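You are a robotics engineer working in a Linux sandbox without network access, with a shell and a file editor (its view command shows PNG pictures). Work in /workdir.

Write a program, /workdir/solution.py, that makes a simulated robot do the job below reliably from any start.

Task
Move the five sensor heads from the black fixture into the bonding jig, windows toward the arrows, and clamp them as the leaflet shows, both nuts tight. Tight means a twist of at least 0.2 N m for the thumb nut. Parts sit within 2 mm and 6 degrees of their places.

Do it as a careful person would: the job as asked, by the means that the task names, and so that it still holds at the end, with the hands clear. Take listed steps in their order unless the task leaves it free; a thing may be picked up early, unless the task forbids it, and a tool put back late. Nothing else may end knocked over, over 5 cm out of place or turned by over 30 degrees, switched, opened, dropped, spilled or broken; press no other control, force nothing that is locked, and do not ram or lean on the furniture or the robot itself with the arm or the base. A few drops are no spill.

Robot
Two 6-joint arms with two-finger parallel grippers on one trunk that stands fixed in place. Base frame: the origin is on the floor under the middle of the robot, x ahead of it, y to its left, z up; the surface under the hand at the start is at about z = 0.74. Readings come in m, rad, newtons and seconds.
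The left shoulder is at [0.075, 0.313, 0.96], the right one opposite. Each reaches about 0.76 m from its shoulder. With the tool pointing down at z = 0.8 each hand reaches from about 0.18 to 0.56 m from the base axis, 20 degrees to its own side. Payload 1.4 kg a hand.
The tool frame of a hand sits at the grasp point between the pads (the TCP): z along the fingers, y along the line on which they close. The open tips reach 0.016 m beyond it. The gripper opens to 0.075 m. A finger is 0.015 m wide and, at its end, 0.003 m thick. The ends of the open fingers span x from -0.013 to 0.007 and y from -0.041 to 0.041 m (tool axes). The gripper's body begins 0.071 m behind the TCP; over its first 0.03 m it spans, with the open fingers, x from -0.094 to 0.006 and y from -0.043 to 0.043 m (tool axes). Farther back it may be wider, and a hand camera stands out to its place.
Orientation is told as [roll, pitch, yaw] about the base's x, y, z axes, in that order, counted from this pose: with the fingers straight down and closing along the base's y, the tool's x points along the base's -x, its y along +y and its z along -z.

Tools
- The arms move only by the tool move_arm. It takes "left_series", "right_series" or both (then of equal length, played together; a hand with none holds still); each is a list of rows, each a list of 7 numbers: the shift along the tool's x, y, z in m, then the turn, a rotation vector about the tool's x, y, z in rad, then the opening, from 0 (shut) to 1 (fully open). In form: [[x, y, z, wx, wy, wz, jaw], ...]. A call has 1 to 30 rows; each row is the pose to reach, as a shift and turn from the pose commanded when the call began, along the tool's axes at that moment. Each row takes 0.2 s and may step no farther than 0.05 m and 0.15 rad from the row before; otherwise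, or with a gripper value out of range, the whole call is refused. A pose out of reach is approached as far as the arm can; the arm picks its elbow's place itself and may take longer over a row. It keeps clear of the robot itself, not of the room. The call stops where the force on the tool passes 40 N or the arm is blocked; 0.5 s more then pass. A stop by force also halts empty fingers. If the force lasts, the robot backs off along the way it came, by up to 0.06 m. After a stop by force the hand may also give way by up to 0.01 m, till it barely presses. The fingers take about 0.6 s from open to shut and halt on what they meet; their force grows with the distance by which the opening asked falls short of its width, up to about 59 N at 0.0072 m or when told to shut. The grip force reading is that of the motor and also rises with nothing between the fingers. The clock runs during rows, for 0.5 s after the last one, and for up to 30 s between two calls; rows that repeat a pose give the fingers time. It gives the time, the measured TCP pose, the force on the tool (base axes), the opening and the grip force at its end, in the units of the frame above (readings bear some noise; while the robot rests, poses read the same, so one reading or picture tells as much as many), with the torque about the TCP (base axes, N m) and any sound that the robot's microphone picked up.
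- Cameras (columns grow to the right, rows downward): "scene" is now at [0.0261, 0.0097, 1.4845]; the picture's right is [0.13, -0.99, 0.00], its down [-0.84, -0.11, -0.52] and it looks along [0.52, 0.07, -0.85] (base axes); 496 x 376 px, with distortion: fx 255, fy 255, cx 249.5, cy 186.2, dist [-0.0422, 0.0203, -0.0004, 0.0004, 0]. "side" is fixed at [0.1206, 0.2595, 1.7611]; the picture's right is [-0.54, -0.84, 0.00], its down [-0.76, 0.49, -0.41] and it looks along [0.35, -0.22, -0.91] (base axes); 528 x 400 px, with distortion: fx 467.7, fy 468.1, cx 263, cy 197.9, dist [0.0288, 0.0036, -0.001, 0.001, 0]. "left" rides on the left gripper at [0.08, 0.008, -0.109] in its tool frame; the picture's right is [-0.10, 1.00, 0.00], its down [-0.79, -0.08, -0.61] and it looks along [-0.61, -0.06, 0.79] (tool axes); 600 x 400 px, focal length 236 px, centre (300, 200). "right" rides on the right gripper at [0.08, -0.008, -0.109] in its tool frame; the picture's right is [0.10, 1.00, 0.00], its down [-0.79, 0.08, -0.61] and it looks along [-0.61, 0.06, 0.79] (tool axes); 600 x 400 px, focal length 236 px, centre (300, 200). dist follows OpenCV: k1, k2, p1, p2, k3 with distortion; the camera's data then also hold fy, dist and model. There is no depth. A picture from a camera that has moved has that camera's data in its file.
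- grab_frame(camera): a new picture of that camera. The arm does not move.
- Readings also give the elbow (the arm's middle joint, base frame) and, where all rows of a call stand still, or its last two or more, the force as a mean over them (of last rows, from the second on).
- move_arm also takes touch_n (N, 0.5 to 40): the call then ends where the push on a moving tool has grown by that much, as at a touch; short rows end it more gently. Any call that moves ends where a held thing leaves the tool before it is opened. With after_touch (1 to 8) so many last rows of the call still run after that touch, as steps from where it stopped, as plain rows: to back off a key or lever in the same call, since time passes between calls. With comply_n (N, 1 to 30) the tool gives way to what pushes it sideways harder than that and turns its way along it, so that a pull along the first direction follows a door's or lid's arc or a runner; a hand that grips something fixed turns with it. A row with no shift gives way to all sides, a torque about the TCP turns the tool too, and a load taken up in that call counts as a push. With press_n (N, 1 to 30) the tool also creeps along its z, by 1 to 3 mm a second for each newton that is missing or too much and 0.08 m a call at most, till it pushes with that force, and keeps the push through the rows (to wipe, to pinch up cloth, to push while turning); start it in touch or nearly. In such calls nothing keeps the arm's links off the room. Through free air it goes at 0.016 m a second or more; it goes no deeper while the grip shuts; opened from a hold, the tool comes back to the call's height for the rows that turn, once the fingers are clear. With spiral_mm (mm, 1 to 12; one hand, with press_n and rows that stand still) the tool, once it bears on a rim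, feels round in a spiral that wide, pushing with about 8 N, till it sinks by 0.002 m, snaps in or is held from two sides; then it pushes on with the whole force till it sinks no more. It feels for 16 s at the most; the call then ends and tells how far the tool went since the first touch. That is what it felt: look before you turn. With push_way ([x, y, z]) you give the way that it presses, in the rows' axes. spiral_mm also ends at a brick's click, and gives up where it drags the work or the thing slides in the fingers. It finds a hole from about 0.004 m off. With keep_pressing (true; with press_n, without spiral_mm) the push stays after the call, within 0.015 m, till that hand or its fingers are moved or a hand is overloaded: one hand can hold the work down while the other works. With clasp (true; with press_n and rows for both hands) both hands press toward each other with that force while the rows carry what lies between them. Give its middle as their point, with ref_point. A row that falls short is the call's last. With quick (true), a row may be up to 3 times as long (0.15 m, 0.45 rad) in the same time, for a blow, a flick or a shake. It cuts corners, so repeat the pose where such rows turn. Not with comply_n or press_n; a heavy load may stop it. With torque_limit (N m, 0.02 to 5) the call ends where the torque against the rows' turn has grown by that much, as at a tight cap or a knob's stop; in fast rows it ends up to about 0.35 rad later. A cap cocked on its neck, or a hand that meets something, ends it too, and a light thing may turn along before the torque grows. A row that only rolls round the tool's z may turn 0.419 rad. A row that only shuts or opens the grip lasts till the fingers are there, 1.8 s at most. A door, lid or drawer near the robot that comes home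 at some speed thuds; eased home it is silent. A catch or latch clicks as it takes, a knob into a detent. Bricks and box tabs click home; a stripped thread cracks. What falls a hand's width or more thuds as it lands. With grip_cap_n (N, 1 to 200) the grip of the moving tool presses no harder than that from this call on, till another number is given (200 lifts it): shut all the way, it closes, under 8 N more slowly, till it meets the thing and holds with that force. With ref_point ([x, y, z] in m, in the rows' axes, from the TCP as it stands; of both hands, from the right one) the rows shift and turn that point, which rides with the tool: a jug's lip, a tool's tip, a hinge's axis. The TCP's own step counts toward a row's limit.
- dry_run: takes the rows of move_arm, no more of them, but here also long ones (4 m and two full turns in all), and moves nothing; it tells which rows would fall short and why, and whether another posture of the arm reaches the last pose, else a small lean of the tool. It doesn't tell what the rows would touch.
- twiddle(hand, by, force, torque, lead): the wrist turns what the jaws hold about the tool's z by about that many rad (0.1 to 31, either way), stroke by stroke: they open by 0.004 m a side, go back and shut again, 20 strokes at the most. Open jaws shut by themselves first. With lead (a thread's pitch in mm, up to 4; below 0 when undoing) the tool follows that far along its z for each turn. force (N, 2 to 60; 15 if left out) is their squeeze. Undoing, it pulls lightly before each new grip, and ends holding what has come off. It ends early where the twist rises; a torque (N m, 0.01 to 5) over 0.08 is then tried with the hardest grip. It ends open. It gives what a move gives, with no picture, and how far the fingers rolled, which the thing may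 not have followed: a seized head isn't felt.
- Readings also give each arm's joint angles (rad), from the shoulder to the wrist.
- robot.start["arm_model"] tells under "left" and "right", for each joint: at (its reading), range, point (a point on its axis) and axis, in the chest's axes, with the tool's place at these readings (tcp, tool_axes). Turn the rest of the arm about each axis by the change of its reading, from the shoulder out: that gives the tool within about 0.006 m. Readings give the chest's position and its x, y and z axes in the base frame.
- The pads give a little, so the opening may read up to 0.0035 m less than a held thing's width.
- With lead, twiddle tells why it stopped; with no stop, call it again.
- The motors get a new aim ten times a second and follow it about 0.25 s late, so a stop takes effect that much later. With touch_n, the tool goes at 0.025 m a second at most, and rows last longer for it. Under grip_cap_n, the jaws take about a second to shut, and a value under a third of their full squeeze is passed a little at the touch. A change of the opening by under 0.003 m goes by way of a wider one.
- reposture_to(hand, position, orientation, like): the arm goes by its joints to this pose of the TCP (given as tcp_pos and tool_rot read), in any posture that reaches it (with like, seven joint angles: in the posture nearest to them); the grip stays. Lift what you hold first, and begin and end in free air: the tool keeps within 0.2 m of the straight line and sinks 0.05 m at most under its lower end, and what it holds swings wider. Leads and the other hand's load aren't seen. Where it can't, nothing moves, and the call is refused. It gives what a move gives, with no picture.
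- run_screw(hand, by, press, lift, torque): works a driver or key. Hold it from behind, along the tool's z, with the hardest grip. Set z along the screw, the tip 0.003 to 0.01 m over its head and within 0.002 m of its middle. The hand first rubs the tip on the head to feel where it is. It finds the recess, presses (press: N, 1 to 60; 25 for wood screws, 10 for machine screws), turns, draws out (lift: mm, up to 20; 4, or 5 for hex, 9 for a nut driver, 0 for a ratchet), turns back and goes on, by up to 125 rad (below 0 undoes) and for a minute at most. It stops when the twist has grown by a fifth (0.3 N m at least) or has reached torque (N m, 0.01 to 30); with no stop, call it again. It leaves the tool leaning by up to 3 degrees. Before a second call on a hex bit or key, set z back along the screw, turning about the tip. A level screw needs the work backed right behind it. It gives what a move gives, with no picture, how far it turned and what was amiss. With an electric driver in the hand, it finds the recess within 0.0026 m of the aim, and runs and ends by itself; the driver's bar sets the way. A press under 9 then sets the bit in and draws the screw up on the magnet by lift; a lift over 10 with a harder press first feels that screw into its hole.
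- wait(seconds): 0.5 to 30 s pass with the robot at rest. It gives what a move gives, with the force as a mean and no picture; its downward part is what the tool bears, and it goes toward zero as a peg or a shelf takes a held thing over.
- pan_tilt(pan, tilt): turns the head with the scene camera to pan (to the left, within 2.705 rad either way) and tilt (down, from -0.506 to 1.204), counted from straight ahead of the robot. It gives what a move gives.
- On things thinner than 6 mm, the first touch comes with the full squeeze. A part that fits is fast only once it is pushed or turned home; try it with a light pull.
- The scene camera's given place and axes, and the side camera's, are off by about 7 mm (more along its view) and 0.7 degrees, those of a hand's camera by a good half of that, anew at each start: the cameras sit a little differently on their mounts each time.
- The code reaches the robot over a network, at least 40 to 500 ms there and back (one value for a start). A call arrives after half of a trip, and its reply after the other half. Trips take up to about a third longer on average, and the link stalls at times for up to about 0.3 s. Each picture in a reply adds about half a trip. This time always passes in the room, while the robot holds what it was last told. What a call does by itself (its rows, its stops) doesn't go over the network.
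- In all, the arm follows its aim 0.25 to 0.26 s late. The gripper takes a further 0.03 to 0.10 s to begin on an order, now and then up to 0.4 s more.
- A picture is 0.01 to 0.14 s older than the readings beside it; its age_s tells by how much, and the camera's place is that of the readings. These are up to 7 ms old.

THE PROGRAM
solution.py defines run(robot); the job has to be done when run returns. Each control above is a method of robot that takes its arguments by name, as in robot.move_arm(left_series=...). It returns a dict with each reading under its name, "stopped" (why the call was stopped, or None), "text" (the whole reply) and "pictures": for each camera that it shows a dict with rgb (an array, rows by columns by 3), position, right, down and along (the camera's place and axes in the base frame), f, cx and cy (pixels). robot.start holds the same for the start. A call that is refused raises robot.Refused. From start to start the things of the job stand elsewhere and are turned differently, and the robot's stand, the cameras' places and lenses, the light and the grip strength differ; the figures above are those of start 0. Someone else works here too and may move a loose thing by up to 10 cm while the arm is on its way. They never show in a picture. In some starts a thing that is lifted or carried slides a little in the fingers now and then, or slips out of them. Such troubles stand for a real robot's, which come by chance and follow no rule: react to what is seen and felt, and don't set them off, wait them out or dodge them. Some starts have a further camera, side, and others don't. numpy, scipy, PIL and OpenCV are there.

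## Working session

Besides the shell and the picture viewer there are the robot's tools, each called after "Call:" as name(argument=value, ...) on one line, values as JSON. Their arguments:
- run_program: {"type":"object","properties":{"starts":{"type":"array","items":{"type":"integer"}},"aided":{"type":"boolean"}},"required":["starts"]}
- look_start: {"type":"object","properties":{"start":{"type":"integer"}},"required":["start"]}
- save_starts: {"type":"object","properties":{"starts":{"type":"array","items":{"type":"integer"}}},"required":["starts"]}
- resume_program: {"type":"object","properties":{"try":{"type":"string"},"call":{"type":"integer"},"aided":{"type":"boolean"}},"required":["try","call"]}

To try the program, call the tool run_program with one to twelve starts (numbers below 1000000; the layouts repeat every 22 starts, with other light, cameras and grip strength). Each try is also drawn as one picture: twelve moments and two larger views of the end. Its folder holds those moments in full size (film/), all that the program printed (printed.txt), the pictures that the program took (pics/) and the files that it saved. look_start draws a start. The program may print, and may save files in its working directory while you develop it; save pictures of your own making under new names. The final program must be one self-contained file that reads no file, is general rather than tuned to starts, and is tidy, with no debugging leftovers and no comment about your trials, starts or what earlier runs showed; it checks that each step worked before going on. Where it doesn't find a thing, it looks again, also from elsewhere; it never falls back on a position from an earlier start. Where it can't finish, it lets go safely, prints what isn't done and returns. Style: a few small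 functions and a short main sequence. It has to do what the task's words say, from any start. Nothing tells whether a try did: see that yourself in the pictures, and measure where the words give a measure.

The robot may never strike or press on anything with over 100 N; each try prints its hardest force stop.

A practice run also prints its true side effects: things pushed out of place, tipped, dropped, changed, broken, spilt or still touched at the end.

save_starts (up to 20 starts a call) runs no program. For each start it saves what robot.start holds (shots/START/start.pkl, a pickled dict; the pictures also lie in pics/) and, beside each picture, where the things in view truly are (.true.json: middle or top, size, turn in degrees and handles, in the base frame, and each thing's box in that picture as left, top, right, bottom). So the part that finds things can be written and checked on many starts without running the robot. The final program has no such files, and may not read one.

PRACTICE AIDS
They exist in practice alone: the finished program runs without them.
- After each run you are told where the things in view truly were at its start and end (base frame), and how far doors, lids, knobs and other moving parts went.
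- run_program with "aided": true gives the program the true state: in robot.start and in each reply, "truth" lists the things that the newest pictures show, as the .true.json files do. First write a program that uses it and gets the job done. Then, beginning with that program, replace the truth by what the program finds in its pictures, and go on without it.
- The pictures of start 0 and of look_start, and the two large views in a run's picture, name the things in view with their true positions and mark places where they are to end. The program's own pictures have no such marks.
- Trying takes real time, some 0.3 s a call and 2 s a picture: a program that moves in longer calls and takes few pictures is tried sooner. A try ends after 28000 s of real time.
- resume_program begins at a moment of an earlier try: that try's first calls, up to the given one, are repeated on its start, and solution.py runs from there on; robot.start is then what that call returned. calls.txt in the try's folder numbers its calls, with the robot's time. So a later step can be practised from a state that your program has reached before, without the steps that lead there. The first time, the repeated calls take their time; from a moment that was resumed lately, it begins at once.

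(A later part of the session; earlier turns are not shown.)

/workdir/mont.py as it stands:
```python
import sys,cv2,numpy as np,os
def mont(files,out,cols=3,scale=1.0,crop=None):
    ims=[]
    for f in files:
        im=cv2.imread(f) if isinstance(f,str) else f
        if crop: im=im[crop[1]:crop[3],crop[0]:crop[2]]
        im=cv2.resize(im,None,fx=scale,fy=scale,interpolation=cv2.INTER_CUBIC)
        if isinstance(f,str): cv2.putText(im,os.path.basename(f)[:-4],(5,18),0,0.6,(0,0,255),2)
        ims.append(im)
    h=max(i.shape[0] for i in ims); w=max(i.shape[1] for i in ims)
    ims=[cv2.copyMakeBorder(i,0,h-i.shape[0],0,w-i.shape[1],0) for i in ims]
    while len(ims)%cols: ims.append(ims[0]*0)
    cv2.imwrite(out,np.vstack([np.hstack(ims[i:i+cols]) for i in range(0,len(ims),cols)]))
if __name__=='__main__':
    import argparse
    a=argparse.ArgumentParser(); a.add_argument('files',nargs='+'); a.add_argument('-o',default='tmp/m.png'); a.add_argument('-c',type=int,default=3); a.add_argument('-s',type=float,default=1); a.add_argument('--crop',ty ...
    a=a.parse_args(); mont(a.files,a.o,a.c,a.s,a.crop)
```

View /workdir/tmp/m.png

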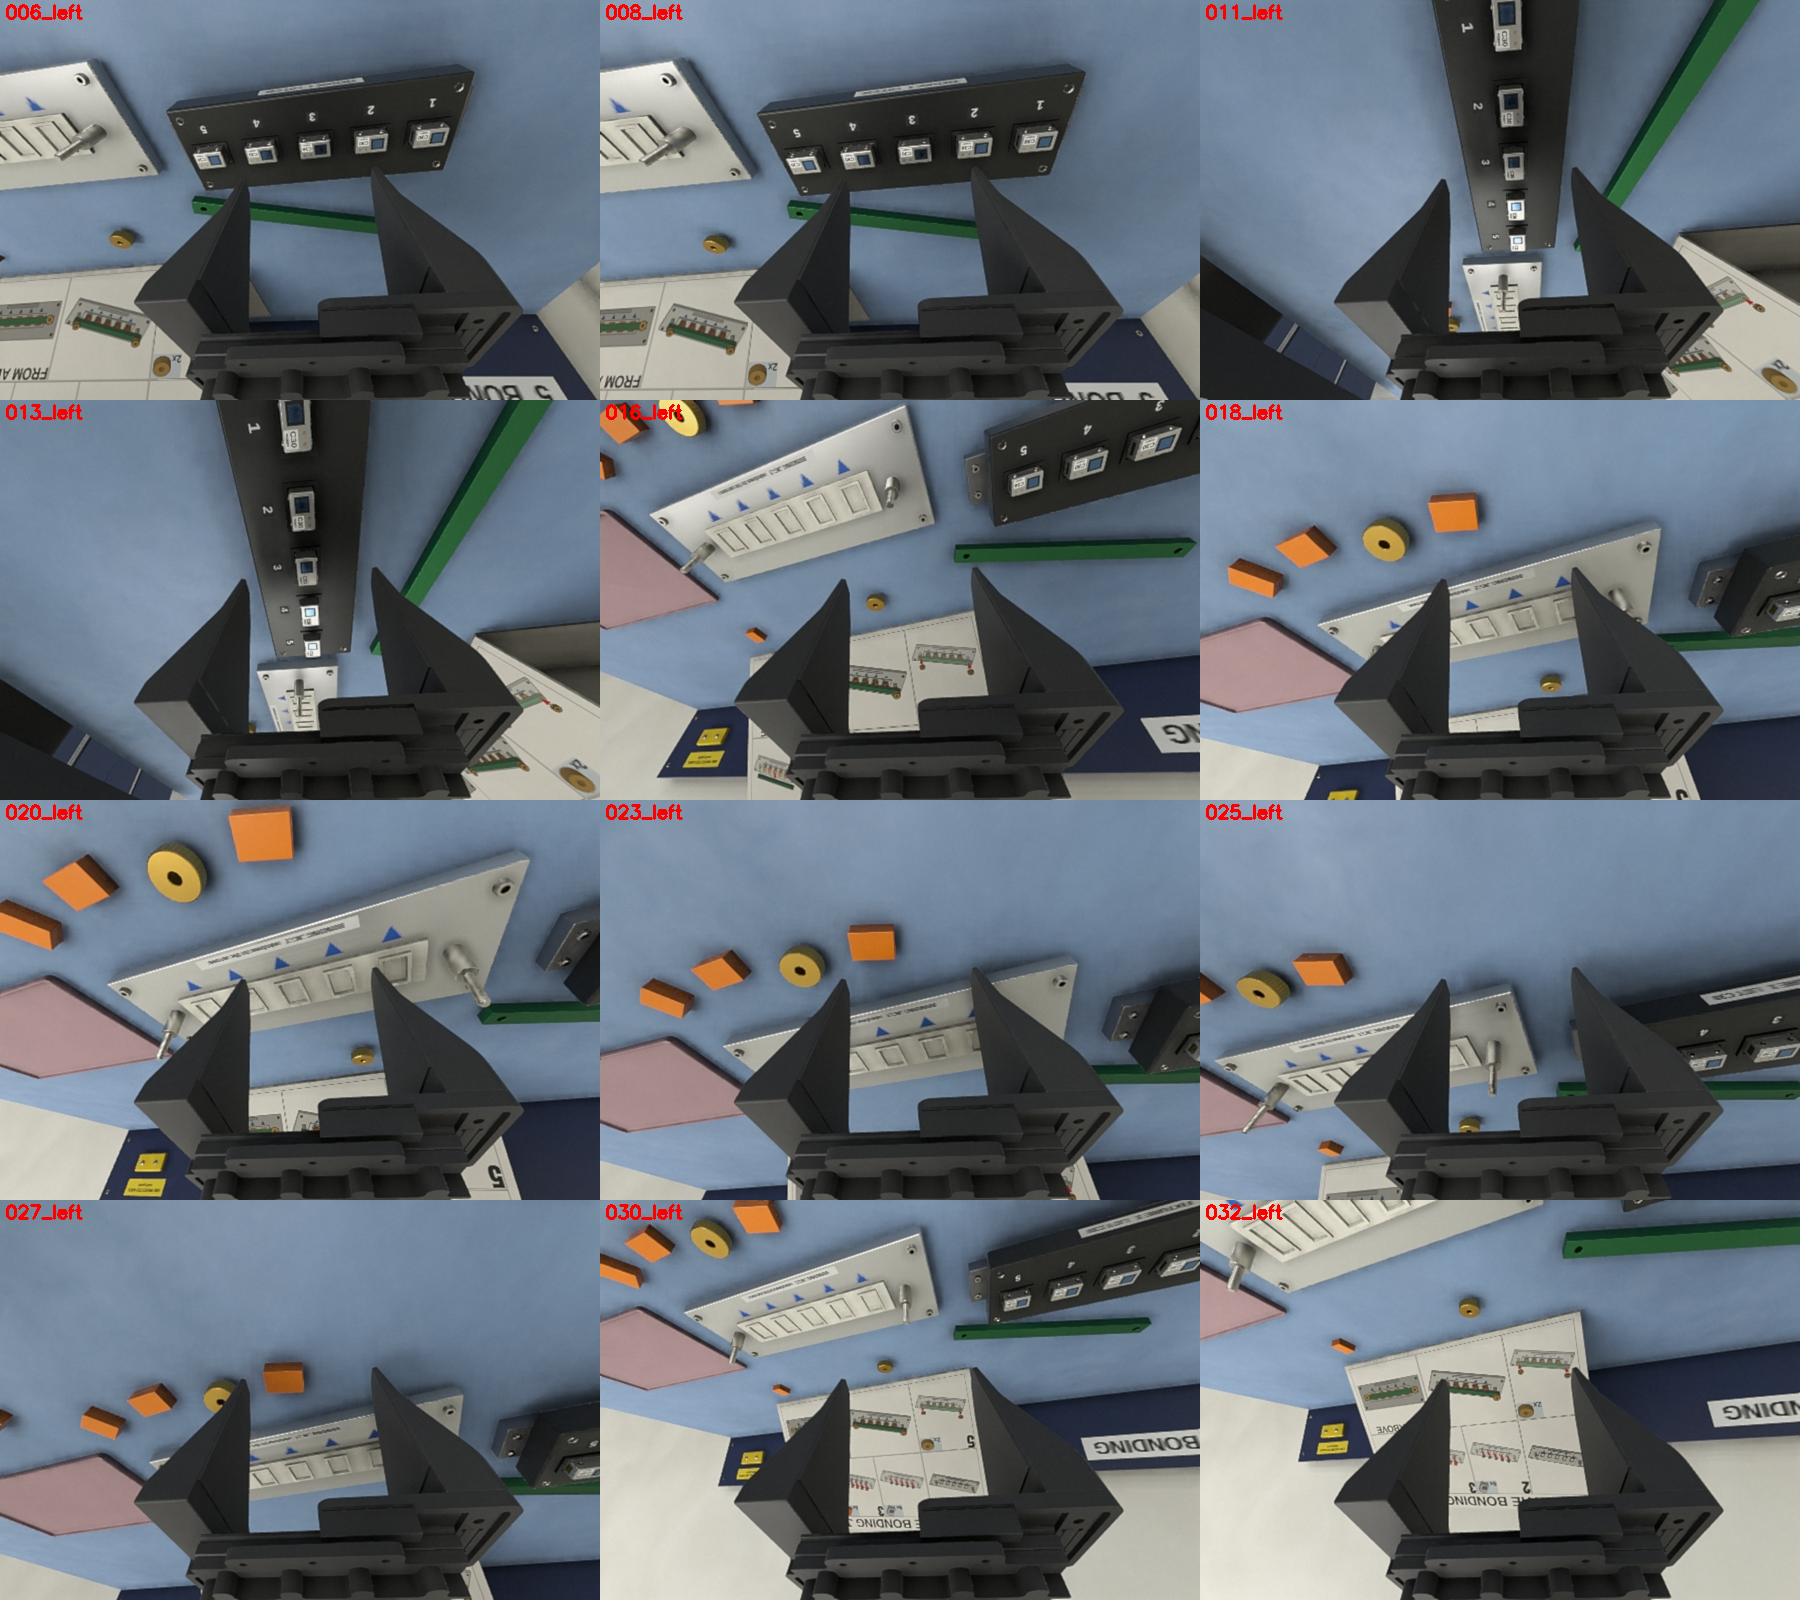

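```bash
cd /workdir; P=runs/004_start0/pics; python3 mont.py $P/020_left.png -c 1 -s 4 --crop 90 30 560 270 -o tmp/a.png; python3 - <<'EOF'
import cv2,numpy as np
from mont import mont
P='runs/004_start0/pics/'
a=cv2.imread(P+'008_left.png')[90:200,330:490]
b=cv2.imread(P+'013_left.png')[0:200,250:350]
c=cv2.imread(P+'016_left.png')[0:130,350:600]
mont([a,cv2.rotate(b,cv2.ROTATE_180).transpose(1,0,2)[::-1].copy(),c],'tmp/b.png',1,4.5)
EOF
```

```text
(no output)
```

View /workdir/tmp/a.png

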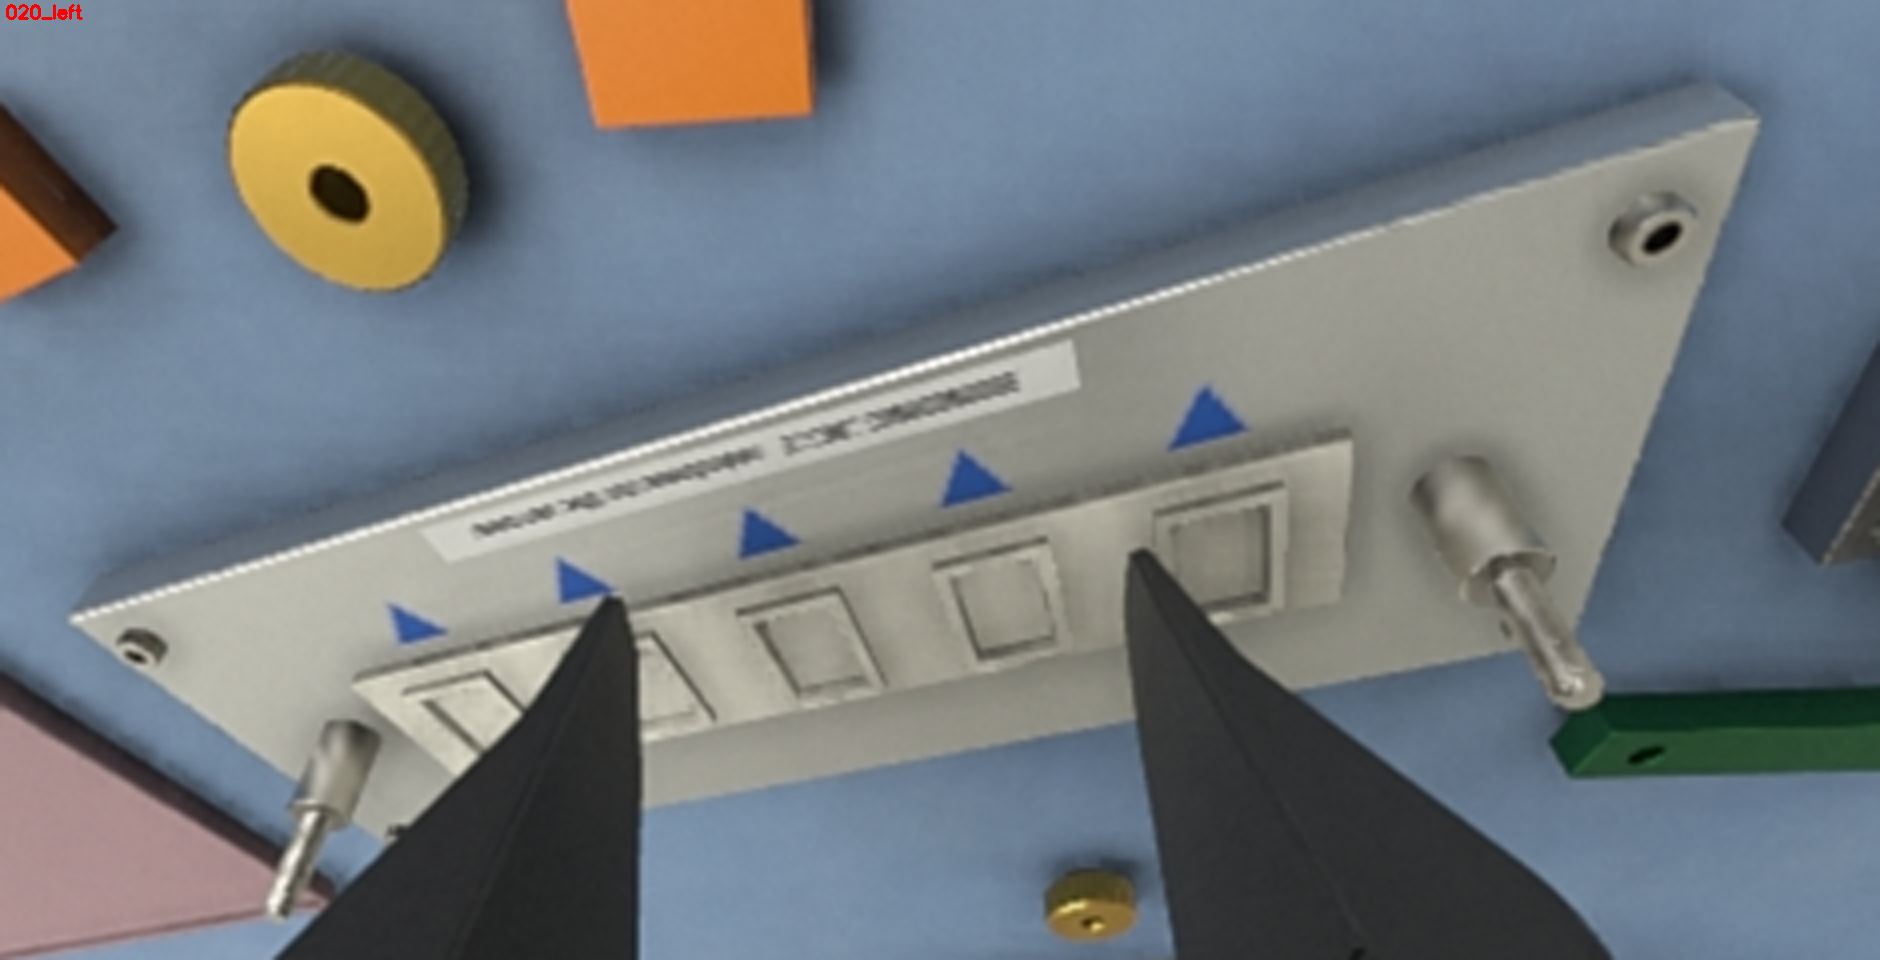

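View /workdir/tmp/b.png

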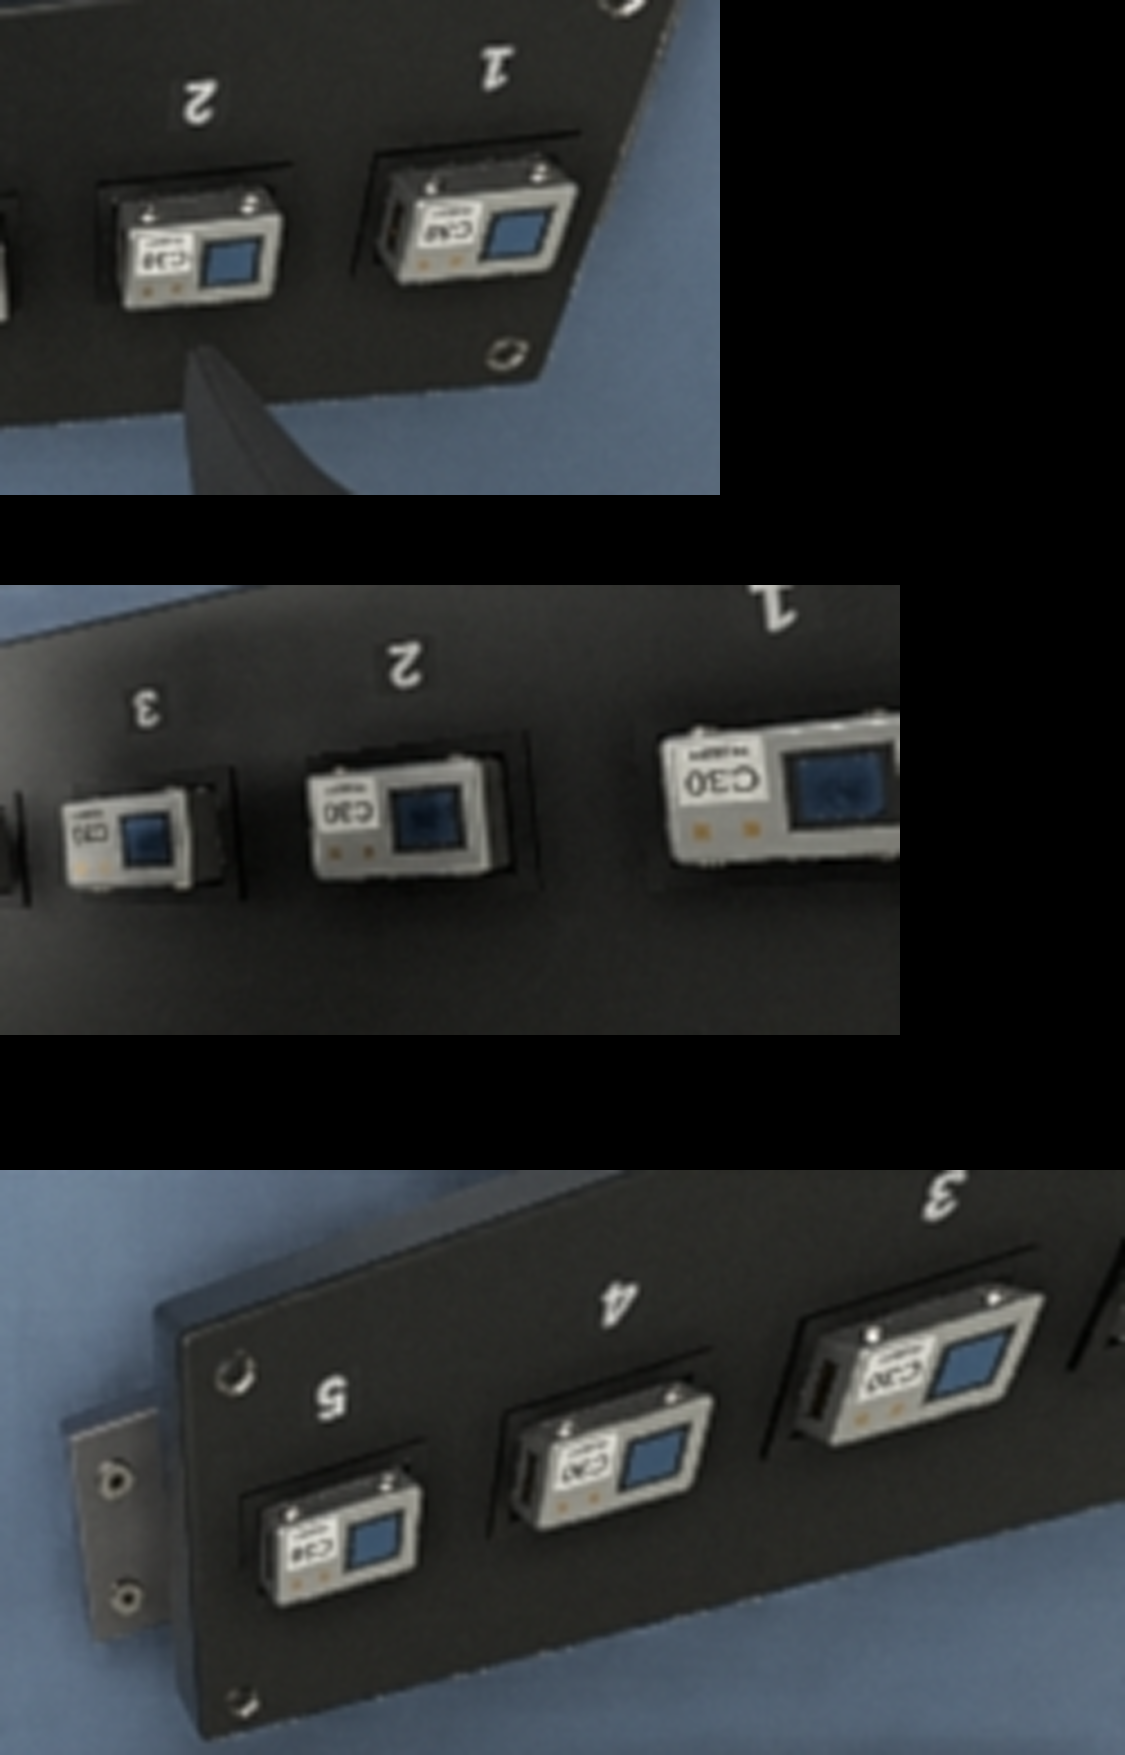

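```bash
cd /workdir; cat > tmp/k.py <<'EOF'
import pickle,numpy as np
from scipy.spatial.transform import Rotation as Rot
np.set_printoptions(precision=4,suppress=True,linewidth=200)
R0=np.diag([-1.,1,-1])
def ori(rpy): return Rot.from_euler('xyz',rpy).as_matrix()@R0
for s in [0,1,2,3,4]:
  d=pickle.load(open(f'shots/{s}/start.pkl','rb'))
  for side in ['left','right']:
    m=d['arm_model'][side]
    P=np.array(m['point']);A=np.array(m['axis']);q=np.array(m['at']);t=np.array(m['tcp']);T=np.array(m['tool_axes']).T
    print(s,side,'tcp diff',(t+np.array(d['chest position'])-d[side+'_tcp_pos'])*1000,np.degrees(Rot.from_matrix(T@ori(d[side+'_tool_rot']).T).as_rotvec()),d['chest position'],q-d[side+'_joint angles'])
    for i in [6,5,4,3,1,0][::-1]:
        R=Rot.from_rotvec(-q[i]*A[i]/np.linalg.norm(A[i])).as_matrix()
        P[i+1:]=(P[i+1:]-P[i])@R.T+P[i];A[i+1:]=A[i+1:]@R.T;t=R@(t-P[i])+P[i];T=R@T
    if s<2: print(np.hstack([P,A])[[0,1,3,4,5,6]]);print(t);print(T)
    else: print(t,P[4])
EOF
python3 tmp/k.py
```

```text
0 left tcp diff [ 0.2 -0.4 -0.3] [-0.0348  0.0003 -0.0442] [0.0001, -0.0002, 0.9598] [ 0.0001  0.0005  0.      0.0011 -0.0006  0.0002 -0.0007]
[[ 0.06    0.3    -0.0409  0.      0.     -1.    ]
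 [ 0.08    0.3     0.     -0.      1.      0.    ]
 [ 0.08    0.3     0.2639 -0.      1.      0.    ]
 [ 0.0199  0.3     0.5089 -0.      1.      0.    ]
 [-0.0197  0.3     0.583  -1.     -0.     -0.0002]
 [ 0.0199  0.2647  0.583  -0.0001  1.     -0.    ]]
[0.0639 0.1336 0.5831]
[[ 1.     -0.0003  0.0001]
 [ 0.      0.     -1.    ]
 [ 0.0003  1.      0.    ]]
0 right tcp diff [-0.1 -0.  -0.3] [ 0.0274  0.0106 -0.069 ] [0.0001, -0.0002, 0.9598] [-0.0006 -0.0002  0.     -0.0001 -0.0003 -0.0008  0.0005]
[[ 0.06   -0.3    -0.0409  0.      0.      1.    ]
 [ 0.08   -0.3     0.     -0.      1.      0.    ]
 [ 0.08   -0.3     0.264  -0.      1.     -0.    ]
 [ 0.02   -0.3     0.509  -0.      1.     -0.    ]
 [-0.0195 -0.3     0.583   1.      0.0001 -0.0001]
 [ 0.02   -0.2647  0.583  -0.0002  1.      0.0001]]
[ 0.0641 -0.1337  0.583 ]
[[ 1.     -0.0001 -0.0002]
 [ 0.0001  0.0001  1.    ]
 [-0.0001 -1.      0.0001]]
1 left tcp diff [ 0.3  0.  -0.2] [-0.0494 -0.0186 -0.0506] [0.0, 0.0001, 0.96] [-0.0009 -0.      0.     -0.      0.0005 -0.0009 -0.0008]
[[ 0.06    0.3    -0.0409  0.      0.     -1.    ]
 [ 0.08    0.3     0.     -0.0001  1.      0.    ]
 [ 0.08    0.3     0.264  -0.0001  1.     -0.    ]
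 [ 0.02    0.2999  0.509  -0.0001  1.      0.    ]
 [-0.0195  0.2999  0.583  -0.9999 -0.0002 -0.    ]
 [ 0.02    0.2646  0.583  -0.0001  1.     -0.0001]]
[0.064  0.1336 0.583 ]
[[ 1.     -0.      0.0001]
 [ 0.0001  0.     -1.    ]
 [ 0.0001  1.      0.0001]]
1 right tcp diff [0.  0.1 0. ] [ 0.0156 -0.0134  0.0234] [0.0, 0.0001, 0.96] [ 0.0011  0.0001  0.      0.0011 -0.0002  0.0001  0.0007]
[[ 0.06   -0.3    -0.0409  0.      0.      1.    ]
 [ 0.08   -0.3    -0.     -0.      1.      0.    ]
 [ 0.08   -0.2999  0.264  -0.      1.     -0.    ]
 [ 0.0199 -0.3     0.5089 -0.      1.      0.    ]
 [-0.0196 -0.3     0.583   1.      0.      0.0001]
 [ 0.0199 -0.2648  0.583  -0.      1.      0.    ]]
[ 0.064  -0.1337  0.583 ]
[[ 1.      0.0001 -0.    ]
 [-0.0001 -0.      1.    ]
 [ 0.0001 -1.      0.    ]]
2 left tcp diff [ 0.1 -0.1  0.2] [ 0.0144 -0.0584  0.0166] [0.0001, 0.0, 0.9602] [ 0.0009 -0.0001  0.      0.0004  0.0008 -0.0001 -0.0008]
[0.064  0.1337 0.5831] [0.0201 0.3    0.509 ]
2 right tcp diff [-0.2 -0.2  0.1] [-0.0055  0.0386 -0.024 ] [0.0001, 0.0, 0.9602] [-0.0005  0.0011  0.     -0.0008  0.0009  0.0004  0.    ]
[ 0.0642 -0.1337  0.583 ] [ 0.0201 -0.3     0.509 ]
3 left tcp diff [ 0.1  0.1 -0.1] [-0.0098  0.04    0.0416] [-0.0001, 0.0003, 0.96] [-0.001   0.0002  0.      0.0003  0.0009 -0.0006 -0.0003]
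[0.064  0.1336 0.5829] [0.02   0.2999 0.5089]
3 right tcp diff [-0.1  0.2  0.1] [ 0.0106 -0.0094 -0.0345] [-0.0001, 0.0003, 0.96] [-0.0003 -0.0008  0.      0.0011  0.0003  0.0001  0.0003]
[ 0.064  -0.1337  0.583 ] [ 0.0201 -0.3     0.5089]
4 left tcp diff [-0.2  0.1 -0.3] [-0.0329 -0.0625  0.034 ] [-0.0002, 0.0001, 0.9598] [-0.001  -0.0003  0.      0.0001 -0.0003 -0.0008 -0.0002]
[0.0639 0.1338 0.583 ] [0.02   0.2999 0.509 ]
4 right tcp diff [-0.2  0.1 -0.2] [-0.0049 -0.0341  0.0106] [-0.0002, 0.0001, 0.9598] [-0.0009 -0.0002  0.      0.0002  0.0011  0.0006 -0.0011]
[ 0.0639 -0.1337  0.583 ] [ 0.02   -0.2999  0.5089]
```

```bash
cd /workdir; cat > lib0.py <<'EOF'
import time, os, pickle, sys
import numpy as np
from scipy.spatial.transform import Rotation as Rot
np.set_printoptions(precision=4,suppress=True,linewidth=200)
R0=np.diag([-1.,1,-1])
def ori(rpy): return Rot.from_euler('xyz',rpy).as_matrix()@R0
def rpy(R): return Rot.from_matrix(R@R0).as_euler('xyz')
def rotvec(R): return Rot.from_matrix(R).as_rotvec()
def rot(w): return Rot.from_rotvec(w).as_matrix()
def aim(yaw=0,lean=0,roll=0): return rot([0,0,yaw])@rot([0,-lean,0])@rot([roll,0,0])@R0
J=[0,1,3,4,5,6]
class Kin:
    def __init__(s,side):
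        g=1 if side=='left' else -1
        s.P=np.array([[.06,.3*g,.96],[.08,.3*g,.96],[.08,.3*g,1.224],[.02,.3*g,1.469],[.02,.3*g,1.543],[.02,.3*g,1.543]])
        s.A=np.array([[0,0,-g],[0,1,0],[0,1,0],[0,1,0],[-g,0,0],[0,1,0]],float)
        s.t=np.array([.064,.13365*g,1.543]); s.T=np.array([[1,0,0],[0,0,g],[0,-g,0]],float).T
        s.lo=np.array([-2.583,-1.536,.035,-1.536,.035,-2.059]); s.hi=np.array([3.019,2.059,3.054,1.536,3.107,2.059])
    def fk(s,q,jac=False):
        R=np.eye(3);t=np.zeros(3);P=[];A=[]
        for p,a,x in zip(s.P,s.A,q):
            P.append(R@p+t);A.append(R@a)
            r=rot(a*x); t=t+R@(p-r@p); R=R@r
        p=R@s.t+t
        if jac:
            P,A=np.array(P),np.array(A)
            return p,R@s.T,np.vstack([np.cross(A,p-P).T,A.T])
        return p,R@s.T
    def ik(s,p,R,q):
        q=np.array(q,float)
        for _ in range(60):
            pp,RR,Jm=s.fk(q,True)
            e=np.r_[p-pp,rotvec(R@RR.T)]
            if np.abs(e).max()<1e-7: return q
            d=np.linalg.solve(Jm.T@Jm+1e-6*np.eye(6),Jm.T@e)
            q=np.clip(q+d*min(1,.3/np.abs(d).max()),s.lo,s.hi)
        return None
class Arm:
    def __init__(s,robot,side,log):
        s.robot,s.side,s.log=robot,side,log
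        s.k=Kin(side); s.jaw=1.
        s.take(robot.start); s.p,s.R=s.mp,s.mR; s.qc=s.q
    def take(s,r):
        s.r=r
        s.mp=np.array(r[s.side+'_tcp_pos']); s.mR=ori(r[s.side+'_tool_rot']); s.qr=np.array(r[s.side+'_joint angles'])[J]
        s.q=s.k.ik(s.mp,s.mR,s.qr)
        if s.q is None: s.q=s.qr
    def note(s,tag):
        s.log.append(dict(tag=tag,side=s.side,qc=s.qc,q=s.q,qr=s.qr,p=s.p,R=s.R,r=s.r))
        print(tag,s.side,'cmd',s.p,'err mm',((s.mp-s.p)*1000).round(1),'dq',((s.q-s.qc)*1000).round(1),'F',s.r[s.side+'_force'],s.r['stopped'],s.r['time'])
    def repost(s,p,R):
        s.take(s.robot.reposture_to(hand=s.side,position=list(map(float,p)),orientation=list(map(float,rpy(R)))))
        s.p,s.R=np.array(p,float),R; s.qc=s.k.ik(s.p,s.R,s.q); s.note('repost')
    def rows(s,poses,tag='go',**kw):
        rows=[[*map(float,s.R.T@(p-s.p)),*map(float,rotvec(s.R.T@R)),s.jaw] for p,R in poses]
        qc=s.k.ik(*poses[-1],s.qc)
        if qc is None: print('unreachable',poses[-1][0]); return
        s.take(s.robot.move_arm(**{s.side+'_series':rows},**kw))
        s.p,s.R=poses[-1]; s.qc=qc; s.note(tag); return s.r
    def go(s,p,R=None,jaw=None,step=0.04,hold=0,tag='go',**kw):
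        p=np.array(p,float); R=s.R if R is None else R
        if jaw is not None: s.jaw=jaw
        w=rotvec(s.R.T@R)
        n=max(1,int(np.ceil(max(np.linalg.norm(p-s.p)/step,np.linalg.norm(w)/0.14))))
        poses=[(s.p+(p-s.p)*k/n,s.R@rot(w*k/n)) for k in range(1,n+1)]
        return s.rows(poses+[poses[-1]]*hold,tag,**kw)
    def goq(s,q,**kw): return s.go(*s.k.fk(q),**kw)
    def shot(s,tag='shot',camera=None):
        r=s.robot.grab_frame(camera=camera or s.side)
        s.log.append(dict(tag=tag,side=s.side,qc=s.qc,q=s.q,qr=s.qr,p=s.p,R=s.R,r=s.r,pic=r['pictures'][camera or s.side],truth=r.get('truth')))
EOF
cat > p1.py <<'EOF'
def run(robot):
    log=[]
    L,Rr=Arm(robot,'left',log),Arm(robot,'right',log)
    Rr.repost([0.3,-0.4,0.97],aim())
    L.repost([0.4,0.2,0.95],aim()); print(L.r['text'])
    L.go([0.48,0.05,0.82],aim(0,0.25))
    q0=L.qc.copy(); sg=np.array([1,1,-1,1,1,1.])
    k=0
    for d,n in [(1,12),(-1,24),(1,18)]:
        for i in range(n):
            k+=d
            L.goq(q0+sg*k*0.004,tag='step')
            if k%3==0: L.shot()
    for i in range(3):
        L.take(robot.wait(seconds=2)); L.note('wait')
    rng=np.random.default_rng(0)
    for i in range(30):
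        L.goq(q0+rng.uniform(-1,1,6)*0.05,tag='rand',hold=i%3)
        if i%2: L.shot()
    pickle.dump(log,open('log.pkl','wb'))
EOF
cat lib0.py p1.py > solution.py
```

```text
(no output)
```

Call:
run_program(starts=[0], aided=true)

```text
start 0: the program ran to its end; ended at 121 s after 123 calls; force stops 0; side effects: none; picture: runs/005_start0/film.png
truly, at the start (base frame, m): sensor head middle [0.52, 0.363, 0.779], turned -90.0 degrees; pressure pad middle [0.369, -0.23, 0.745], turned -71.0 degrees; sensor head middle [0.52, 0.324, 0.779], turned -90.0 degrees; pressure pad middle [0.394, -0.082, 0.745], turned 91.0 degrees; sensor head middle [0.52, 0.285, 0.779], turned -90.0 degrees; pressure pad middle [0.405, 0.021, 0.745], turned -106.0 degrees; sensor head middle [0.52, 0.246, 0.779], turned -90.0 degrees; pressure pad middle [0.658, -0.19, 0.745], turned 4.0 degrees; sensor head middle [0.52, 0.207, 0.779], turned -90.0 degrees; pressure pad middle [0.402, -0.14, 0.745], turned -145.0 degrees; clamp bar middle [0.625, 0.264, 0.745], turned 75.0 degrees; thumb nut middle [0.638, 0.033, 0.747], turned 29.0 degrees; thumb nut middle [0.406, -0.027, 0.747], turned -137.0 degrees; kitting tray middle [0.505, -0.305, 0.744], turned -90.0 degrees
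truly, at the end (base frame, m): sensor head middle [0.52, 0.363, 0.779], turned -90.0 degrees; pressure pad middle [0.369, -0.23, 0.745], turned -71.0 degrees; sensor head middle [0.52, 0.324, 0.779], turned -90.0 degrees; pressure pad middle [0.394, -0.082, 0.745], turned 91.0 degrees; sensor head middle [0.52, 0.285, 0.779], turned -90.0 degrees; pressure pad middle [0.405, 0.021, 0.745], turned -106.0 degrees; sensor head middle [0.52, 0.246, 0.779], turned -90.0 degrees; pressure pad middle [0.658, -0.19, 0.745], turned 4.0 degrees; sensor head middle [0.52, 0.207, 0.779], turned -90.0 degrees; pressure pad middle [0.402, -0.14, 0.745], turned -145.0 degrees; clamp bar middle [0.625, 0.264, 0.745], turned 75.0 degrees; thumb nut middle [0.638, 0.033, 0.747], turned 29.0 degrees; thumb nut middle [0.406, -0.027, 0.747], turned -137.0 degrees; kitting tray middle [0.505, -0.305, 0.744], turned -90.0 degrees; leaflet middle [0.802, -0.044, 0.873], turned -87.0 degrees
[0.4948 0.0593 0.8032] err mm [ 0.  -4.5 13.4] dq [  4.3 -25.6  -5.1  11.4 -14.1 -17.2] F [-1.0, 0.6, 2.3] None 94.0
rand left cmd [0.4782 0.0546 0.7988] err mm [12.7 -2.5 15.9] dq [-11.7 -23.2 -18.4 -13.8 -13.1 -16.7] F [0.3, 1.0, 1.5] None 95.3
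rand left cmd [0.4626 0.0345 0.8152] err mm [ 4.  -5.9 -4.2] dq [  3.5  21.8 -22.5 -11.6  -5.    4.1] F [5.8, -2.9, -0.5] None 96.5
rand left cmd [0.4611 0.0573 0.804 ] err mm [ 7.1 -4.3  5.8] dq [  4.7  -2.  -21.   -5.2  14.7  10.4] F [-1.1, 0.9, 0.8] None 98.3
rand left cmd [0.4724 0.0376 0.8102] err mm [-1.4 -2.8  8.9] dq [ -2.6 -24.2   9.2   0.7 -28.6 -10.9] F [-6.1, 5.6, 0.5] None 99.3
rand left cmd [0.4643 0.0789 0.7891] err mm [ 7.3 -3.6 14.6] dq [  2.7 -26.4 -12.4   2.2  13.9  19.7] F [1.2, -1.1, 1.4] None 101.1
rand left cmd [0.4717 0.0348 0.8061] err mm [-3.5  7.6  5. ] dq [ -5.3 -18.8  14.2  20.8   8.1 -18. ] F [-6.5, 4.9, 0.8] None 102.7
rand left cmd [0.4968 0.0728 0.8069] err mm [-0.5 -2.7  4. ] dq [ -0.6   1.2 -19.1  21.9 -12.1  22.6] F [4.4, -1.8, 1.1] None 104.3
rand left cmd [0.4742 0.0475 0.8091] err mm [-1.1  2.1 -7.1] dq [-3.3 16.2 -1.8  0.7 -1.4  3.5] F [5.0, -2.9, -0.4] None 105.5
rand left cmd [0.469  0.0616 0.8114] err mm [ 1.4  2.1 -9.8] dq [  1.4  25.8  -7.8  -8.   16.4 -12.2] F [1.1, -0.6, -0.9] None 107.3
rand left cmd [0.4873 0.0242 0.8439] err mm [-11.8   5.3 -24. ] dq [  0.4  40.1  15.7  11.1 -13.9 -15.4] F [-0.1, -0.3, -1.6] None 108.5
rand left cmd [0.4813 0.037  0.8229] err mm [-3.  -3.7 -2.8] dq [  4.2   8.2  -4.3   1.7 -19.1 -14.9] F [3.3, -2.2, 0.9] None 110.1
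rand left cmd [0.4696 0.0386 0.8247] err mm [ 3.3 -3.3 -8.7] dq [ -4.4  24.7 -10.4 -18.  -13.8  21.2] F [6.0, -4.3, -1.4] None 111.5
rand left cmd [0.4816 0.0513 0.8122] err mm [-0.6 -0.4  4.4] dq [  8.2 -23.7  26.8 -19.5  15.5 -21. ] F [-7.4, 4.4, -0.7] None 112.9
rand left cmd [0.4993 0.0617 0.8374] err mm [ -7.3   7.  -20.4] dq [-0.4 30.2 22.9 -4.6 14.9 -1.2] F [-0.1, -0.2, -2.0] None 114.1
rand left cmd [0.4714 0.0276 0.8288] err mm [ -2.    2.9 -14.1] dq [ -3.   41.2 -21.5  18.    1.7  12.3] F [7.4, -5.6, -0.3] None 116.1
rand left cmd [0.4686 0.0513 0.7912] err mm [ 7.  -4.1 15.7] dq [  6.2 -29.7  -8.   -4.8  14.6 -16.1] F [0.3, -0.5, 2.3] None 117.3
rand left cmd [0.4622 0.0371 0.823 ] err mm [ -5.4   5.1 -17.1] dq [ -1.5  19.1  34.1 -22.    8.9  21.9] F [-2.1, 1.2, -2.8] None 118.9
rand left cmd [0.4563 0.0506 0.8014] err mm [ 2.8 -3.1  4. ] dq [ -1.  -11.    3.7 -15.5 -12.9 -16.2] F [-2.6, 1.9, -0.5] None 120.3
```

```bash
cd /workdir; grep -E "^(step|wait|go|repost)" runs/005_start0/printed.txt | sed -e 's/left cmd//' | cut -c1-150; sed -n 3,8p runs/005_start0/printed.txt
```

```text
repost right cmd [ 0.3  -0.4   0.97] err mm [-0.5  0.5 -0.7] dq [ -1.7  15.4 -11.3  12.2   8.   49.4] F [4.5, -2.1, 1.8] None 1.5
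repost  [0.4  0.2  0.95] err mm [-1.3 -0.2  0.7] dq [  6.8 -13.6  15.7 -12.8  -1.9 -51.2] F [-6.1, 1.8, -2.8] None 3.1
go  [0.48 0.05 0.82] err mm [-7.4  4.9  2.8] dq [ -7.2  -9.    4.1  33.9 -24.3 -27.1] F [-6.8, 3.6, -0.5] None 5.1
step  [0.4791 0.0489 0.8191] err mm [-1.7  4.7  5. ] dq [-11.  -13.6   4.5  15.9 -17.6 -21.1] F [-1.2, 2.2, 0.8] None 6.1
step  [0.4781 0.0478 0.8182] err mm [0.3 4.6 5.9] dq [-13.7 -16.6   6.9   7.6 -20.  -21.5] F [-2.3, 2.3, 1.2] None 7.3
step  [0.4772 0.0467 0.8173] err mm [-0.2  3.   6.7] dq [ -9.  -20.   10.2   4.1 -15.2 -18. ] F [-3.9, 3.4, -0.1] None 8.3
step  [0.4762 0.0456 0.8164] err mm [0.1 3.1 7.6] dq [-10.1 -26.3  18.5  -3.3 -17.6 -19.4] F [-2.9, 3.5, 0.7] None 9.7
step  [0.4752 0.0445 0.8155] err mm [0.7 2.9 8.1] dq [-11.  -25.8  15.7  -2.  -18.5 -14.2] F [-7.2, 5.2, 0.8] None 10.8
step  [0.4743 0.0434 0.8147] err mm [1.  1.6 7.8] dq [ -8.  -26.1  17.4  -8.  -15.7 -16.3] F [-8.0, 5.2, 0.5] None 11.8
step  [0.4733 0.0424 0.8138] err mm [2.3 1.4 8.7] dq [ -9.7 -28.6  18.6 -12.6 -16.9 -14.4] F [-5.8, 4.7, -0.2] None 13.2
step  [0.4723 0.0413 0.8129] err mm [2.4 0.9 7.2] dq [-10.  -22.8  13.9 -11.6 -20.5 -16. ] F [-7.3, 5.1, -1.0] None 14.2
step  [0.4713 0.0402 0.812 ] err mm [2.  0.3 8.1] dq [ -7.  -26.7  17.7 -13.7 -16.  -14.8] F [-7.5, 5.2, 0.5] None 15.3
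step  [0.4704 0.0392 0.8112] err mm [2.5 1.5 8.1] dq [-10.7 -24.5  13.1  -8.7 -18.9 -16.7] F [-7.0, 6.3, 1.2] None 16.8
step  [0.4694 0.0381 0.8103] err mm [2.1 0.5 9. ] dq [ -7.4 -29.4  18.9 -13.6 -15.5 -15.4] F [-4.8, 4.3, 0.9] None 17.8
step  [0.4684 0.0371 0.8094] err mm [2.4 1.3 7.9] dq [-10.4 -28.3  21.3 -16.5 -19.7 -17.9] F [-8.6, 6.6, -0.6] None 18.8
step  [0.4694 0.0381 0.8103] err mm [ 1.6 -0.2  7. ] dq [ -5.8 -22.1  13.2 -10.5 -15.6 -13.3] F [-8.6, 6.6, 0.3] None 20.2
step  [0.4704 0.0392 0.8112] err mm [ 0.4 -1.1  6.1] dq [ -1.8 -17.8   8.6  -4.8 -11.3  -9.1] F [-7.6, 5.3, -0.5] None 21.2
step  [0.4713 0.0402 0.812 ] err mm [ 0.8 -1.2  6.3] dq [ -0.7 -14.6   2.    0.3  -7.   -5.3] F [-1.8, 1.5, 0.5] None 22.2
step  [0.4723 0.0413 0.8129] err mm [-0.  -2.   5.4] dq [  2.5 -10.6  -2.    4.2  -3.2  -2. ] F [-3.9, 2.4, -0.7] None 23.6
step  [0.4733 0.0424 0.8138] err mm [-0.8 -2.7  4.3] dq [ 5.1 -6.1 -6.   8.2 -0.4  2.6] F [0.7, -1.1, 0.3] None 24.6
step  [0.4743 0.0434 0.8147] err mm [-1.6 -3.4  3.4] dq [ 8.1 -2.8 -8.8 10.9  2.5  5.5] F [0.9, -1.4, 1.2] None 25.6
step  [0.4752 0.0445 0.8155] err mm [-3.3 -3.7  1.2] dq [11.6  1.6 -7.9 13.3  6.6  9.5] F [4.1, -3.5, 1.3] None 27.1
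step  [0.4762 0.0456 0.8164] err mm [-3.8 -2.4 -0.9] dq [10.6  4.7 -5.4 13.1  9.1 11.6] F [3.5, -3.5, 0.4] None 28.1
step  [0.4772 0.0467 0.8173] err mm [-3.7 -2.3 -1.9] dq [ 11.3  10.3 -12.   18.2  13.3  16.3] F [-0.1, -0.3, -0.5] None 29.1
step  [0.4781 0.0478 0.8182] err mm [-2.7 -1.3 -2.4] dq [ 10.   14.1 -17.   20.9  17.3  14.8] F [5.0, -3.9, 0.0] None 30.5
step  [0.4791 0.0489 0.8191] err mm [-2.2  0.4 -3.6] dq [  4.8  17.  -17.9  21.7  12.1  12.5] F [5.3, -3.7, 0.4] None 31.5
step  [0.48 0.05 0.82] err mm [-3.5 -0.4 -5.3] dq [  8.5  20.5 -17.7  22.9  15.5  16.4] F [4.2, -3.4, -0.2] None 32.5
step  [0.4809 0.0511 0.8209] err mm [-3.3  0.3 -6.2] dq [  6.6  24.  -20.8  25.6  14.3  16.5] F [5.2, -4.2, 0.2] None 33.9
step  [0.4819 0.0522 0.8218] err mm [-5.2 -0.4 -9.5] dq [ 10.2  27.5 -14.1  20.6  16.3  20.2] F [6.5, -4.8, -0.1] None 34.9
step  [0.4828 0.0534 0.8227] err mm [ -5.8   1.2 -12.5] dq [ 7.3 28.7 -4.2 12.5 13.1 12.4] F [7.0, -5.4, -1.6] None 35.9
step  [0.4837 0.0545 0.8236] err mm [ -5.9   1.3 -13.3] dq [  7.5  33.6 -10.3  17.7  13.3  10.7] F [5.5, -4.1, -1.1] None 37.3
step  [0.4846 0.0556 0.8245] err mm [ -6.5   0.6 -14.1] dq [ 10.5  37.7 -14.9  22.1  17.1  13.7] F [6.2, -4.3, -1.6] None 38.3
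step  [0.4856 0.0568 0.8254] err mm [ -5.7   0.3 -14.3] dq [  8.7  41.5 -21.2  24.3  13.6  14.5] F [6.2, -5.1, -1.6] None 39.3
step  [0.4865 0.0579 0.8263] err mm [ -6.1  -0.6 -14.8] dq [ 11.6  43.5 -22.9  25.2  16.6  17.1] F [5.3, -4.0, -1.2] None 40.7
step  [0.4874 0.0591 0.8272] err mm [ -6.4  -0.5 -15.4] dq [ 12.1  45.4 -24.1  27.2  18.4  18.5] F [6.5, -4.8, -0.9] None 41.7
step  [0.4883 0.0602 0.8281] err mm [ -6.   -0.4 -13.2] dq [ 10.1  39.7 -22.4  27.6  14.9  20.8] F [7.3, -5.6, -0.1] None 42.7
step  [0.4892 0.0614 0.8291] err mm [ -6.4  -0.3 -14.2] dq [  9.5  39.5 -18.3  24.3  12.7  19.9] F [7.8, -5.6, -1.3] None 44.1
step  [0.49   0.0626 0.83  ] err mm [ -6.2  -1.  -13.6] dq [ 11.2  36.1 -14.3  19.9  14.9  21.7] F [7.7, -4.8, -1.7] None 45.1
step  [0.4909 0.0637 0.8309] err mm [ -5.2  -0.4 -13.8] dq [  9.3  37.5 -15.9  18.1  13.5  14.5] F [7.8, -4.9, -0.5] None 46.0
step  [0.49   0.0626 0.83  ] err mm [ -4.7   1.2 -13.4] dq [ 4.8 31.4 -5.9 10.   9.   8.1] F [7.3, -4.1, -1.0] None 47.5
step  [0.4892 0.0614 0.8291] err mm [ -4.3   1.7 -12.4] dq [ 2.5 24.8  2.6  1.9  5.2  4.5] F [6.3, -3.6, -1.4] None 48.5
step  [0.4883 0.0602 0.8281] err mm [ -3.7   2.3 -11.2] dq [-0.5 22.6  2.3  2.   0.  -0.2] F [4.8, -3.1, 0.0] None 49.5
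step  [0.4874 0.0591 0.8272] err mm [ -3.    2.9 -10.2] dq [-3.4 18.8  5.5 -1.3 -3.7 -3.2] F [2.1, -1.4, -2.0] None 50.9
step  [0.4865 0.0579 0.8263] err mm [-2.2  3.6 -9.4] dq [-5.3 16.2  7.3 -3.9 -4.6 -7.1] F [-0.1, 0.5, -1.8] None 51.9
step  [0.4856 0.0568 0.8254] err mm [-1.3  4.5 -8.4] dq [ -8.9  12.5  10.2  -7.2  -8.5 -10.7] F [0.8, -0.1, -1.5] None 52.9
step  [0.4846 0.0556 0.8245] err mm [-2.2  2.6 -7.5] dq [ -5.3   7.   17.1 -13.3 -11.9 -14.2] F [-0.1, 0.0, -0.6] None 54.3
step  [0.4837 0.0545 0.8236] err mm [-1.3  3.3 -6.4] dq [ -8.6   3.7  19.1 -16.1 -16.2 -19.5] F [1.1, 0.9, -0.5] None 55.4
step  [0.4828 0.0534 0.8227] err mm [-1.2  2.8 -5.5] dq [ -7.1   0.9  20.6 -17.4 -12.7 -14.1] F [-3.6, 2.6, -1.5] None 56.3
step  [0.4819 0.0522 0.8218] err mm [-1.4  3.6 -4.7] dq [ -9.6  -4.5  27.5 -21.1 -17.8 -18.4] F [-4.6, 3.9, -1.0] None 57.8
step  [0.4809 0.0511 0.8209] err mm [-0.7  3.4 -2.7] dq [-11.   -8.   26.  -20.  -21.4 -20.8] F [-5.7, 3.3, -1.1] None 58.9
step  [0.48 0.05 0.82] err mm [-1.   3.1 -1. ] dq [ -9.  -11.5  25.5 -16.4 -16.4 -13.8] F [-6.3, 4.5, -1.6] None 59.8
step  [0.4791 0.0489 0.8191] err mm [-0.6  3.6  0.3] dq [-11.1 -15.9  28.5 -18.  -18.5 -13. ] F [-4.0, 3.7, -0.7] None 61.3
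step  [0.4781 0.0478 0.8182] err mm [-0.2  2.   2.5] dq [ -7.1 -18.8  25.2 -16.5 -13.7 -12.2] F [-7.6, 5.4, -1.8] None 62.5
step  [0.4772 0.0467 0.8173] err mm [1.3 1.8 5.5] dq [ -9.1 -21.4  18.2 -12.4 -16.3 -14.5] F [-5.1, 4.3, -0.9] None 63.5
step  [0.4762 0.0456 0.8164] err mm [1.5 1.1 6.6] dq [ -8.5 -23.3  17.3 -12.4 -18.  -15.8] F [-8.0, 6.1, -0.7] None 65.0
step  [0.4752 0.0445 0.8155] err mm [2.3 1.5 8. ] dq [-10.8 -26.2  17.4 -12.8 -20.8 -18. ] F [-6.2, 4.8, -0.1] None 66.0
step  [0.4743 0.0434 0.8147] err mm [1.7 0.6 8.6] dq [ -9.1 -29.9  21.4 -15.7 -22.2 -18.3] F [-6.6, 6.0, 0.1] None 67.0
wait  [0.4743 0.0434 0.8147] err mm [1.7 0.3 8.6] dq [ -8.6 -29.1  20.  -15.  -22.1 -17.8] F [-6.9, 6.1, 0.4] None 70.2
wait  [0.4743 0.0434 0.8147] err mm [ 2.  -0.   8.9] dq [ -8.  -29.4  19.4 -15.8 -21.  -17.4] F [-6.8, 4.2, 0.5] None 72.9
wait  [0.4743 0.0434 0.8147] err mm [ 2.  -0.3  8.9] dq [ -7.5 -28.6  18.  -15.1 -20.9 -16.9] F [-7.2, 4.2, 0.5] None 75.7
time: 3.1
left_tcp_pos: [0.3987, 0.1998, 0.9507]
left_tool_rot: [-0.004, -0.01, -0.058]
left_force: [-6.1, 1.8, -2.8]
left_wrist_torque: [0.0, -0.04, -0.03]
left_finger_gap: 0.0751
```

```bash
cd /workdir; cat > p2.py <<'EOF'
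def run(robot):
    log=[]
    L,Rr=Arm(robot,'left',log),Arm(robot,'right',log)
    Rr.go([0.3,-0.4,0.97],aim())
    L.go([0.3,0.3,0.95],aim())
    for j in [1,0.7,0.5,0.3,0.15,0]:
        L.go(L.p,jaw=j,hold=3); L.shot('jaw')
        Rr.go(Rr.p,jaw=j,hold=3); Rr.shot('jaw')
    L.shot('scene','scene')
    rng=np.random.default_rng(1)
    for A,g in [(L,1),(Rr,-1)]:
        A.go([0.4,0.15*g,0.9],aim())
        n=0
        while n<30:
            yaw=-g*rng.uniform(-0.6,1.9); lean=rng.uniform(-0.1,0.6)
            R=aim(yaw,lean); z=rng.uniform(0.82,0.87)
            # the jig lies ahead of the camera, above the fingers in the picture
            c=np.array([0.5,rng.uniform(-0.1,0.1),0]); 
            d=R@np.array([-0.3,0,0.95]); cam=R@np.array([.08,0,-.109]); t=(z+cam[2]-0.75)/-d[2]
            p=c-cam-d*t; p[2]=z
            q=A.k.ik(p,R,A.qc)
            if q is None or q[2]<0.45 or abs(q[5])>1.95 or abs(q[3])>1.45 or p[0]>0.6: continue
            A.go(p,R); A.shot('jig'); n+=1
        A.go([0.4,0.15*g,0.9],aim()); A.go([0.3,0.4*g,0.95],aim())
    L.go([0.4,0.15,0.9],aim())
    L.go([0.48,0.05,0.83],aim(0,0.25))
    q0=L.qc.copy(); d=np.array([9,33,19,19,17,17])*1e-3
    for sg in [np.array([1,1,-1,1,1,1.]),-np.array([1,1,-1,1,1,1.])]:
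      for n in [1,3,6]:
        for i in range(8):
            L.goq(q0-sg*(d+0.015),tag='back')
            qa=L.qc; qb=q0+sg*d+rng.uniform(-1,1,6)*0.003
            L.rows([L.k.fk(qa+(qb-qa)*(k+1)/n) for k in range(n)],tag='app%d'%n)
    pickle.dump(log,open('log.pkl','wb'))
EOF
cat lib0.py p2.py > solution.py
```

```text
(no output)
```

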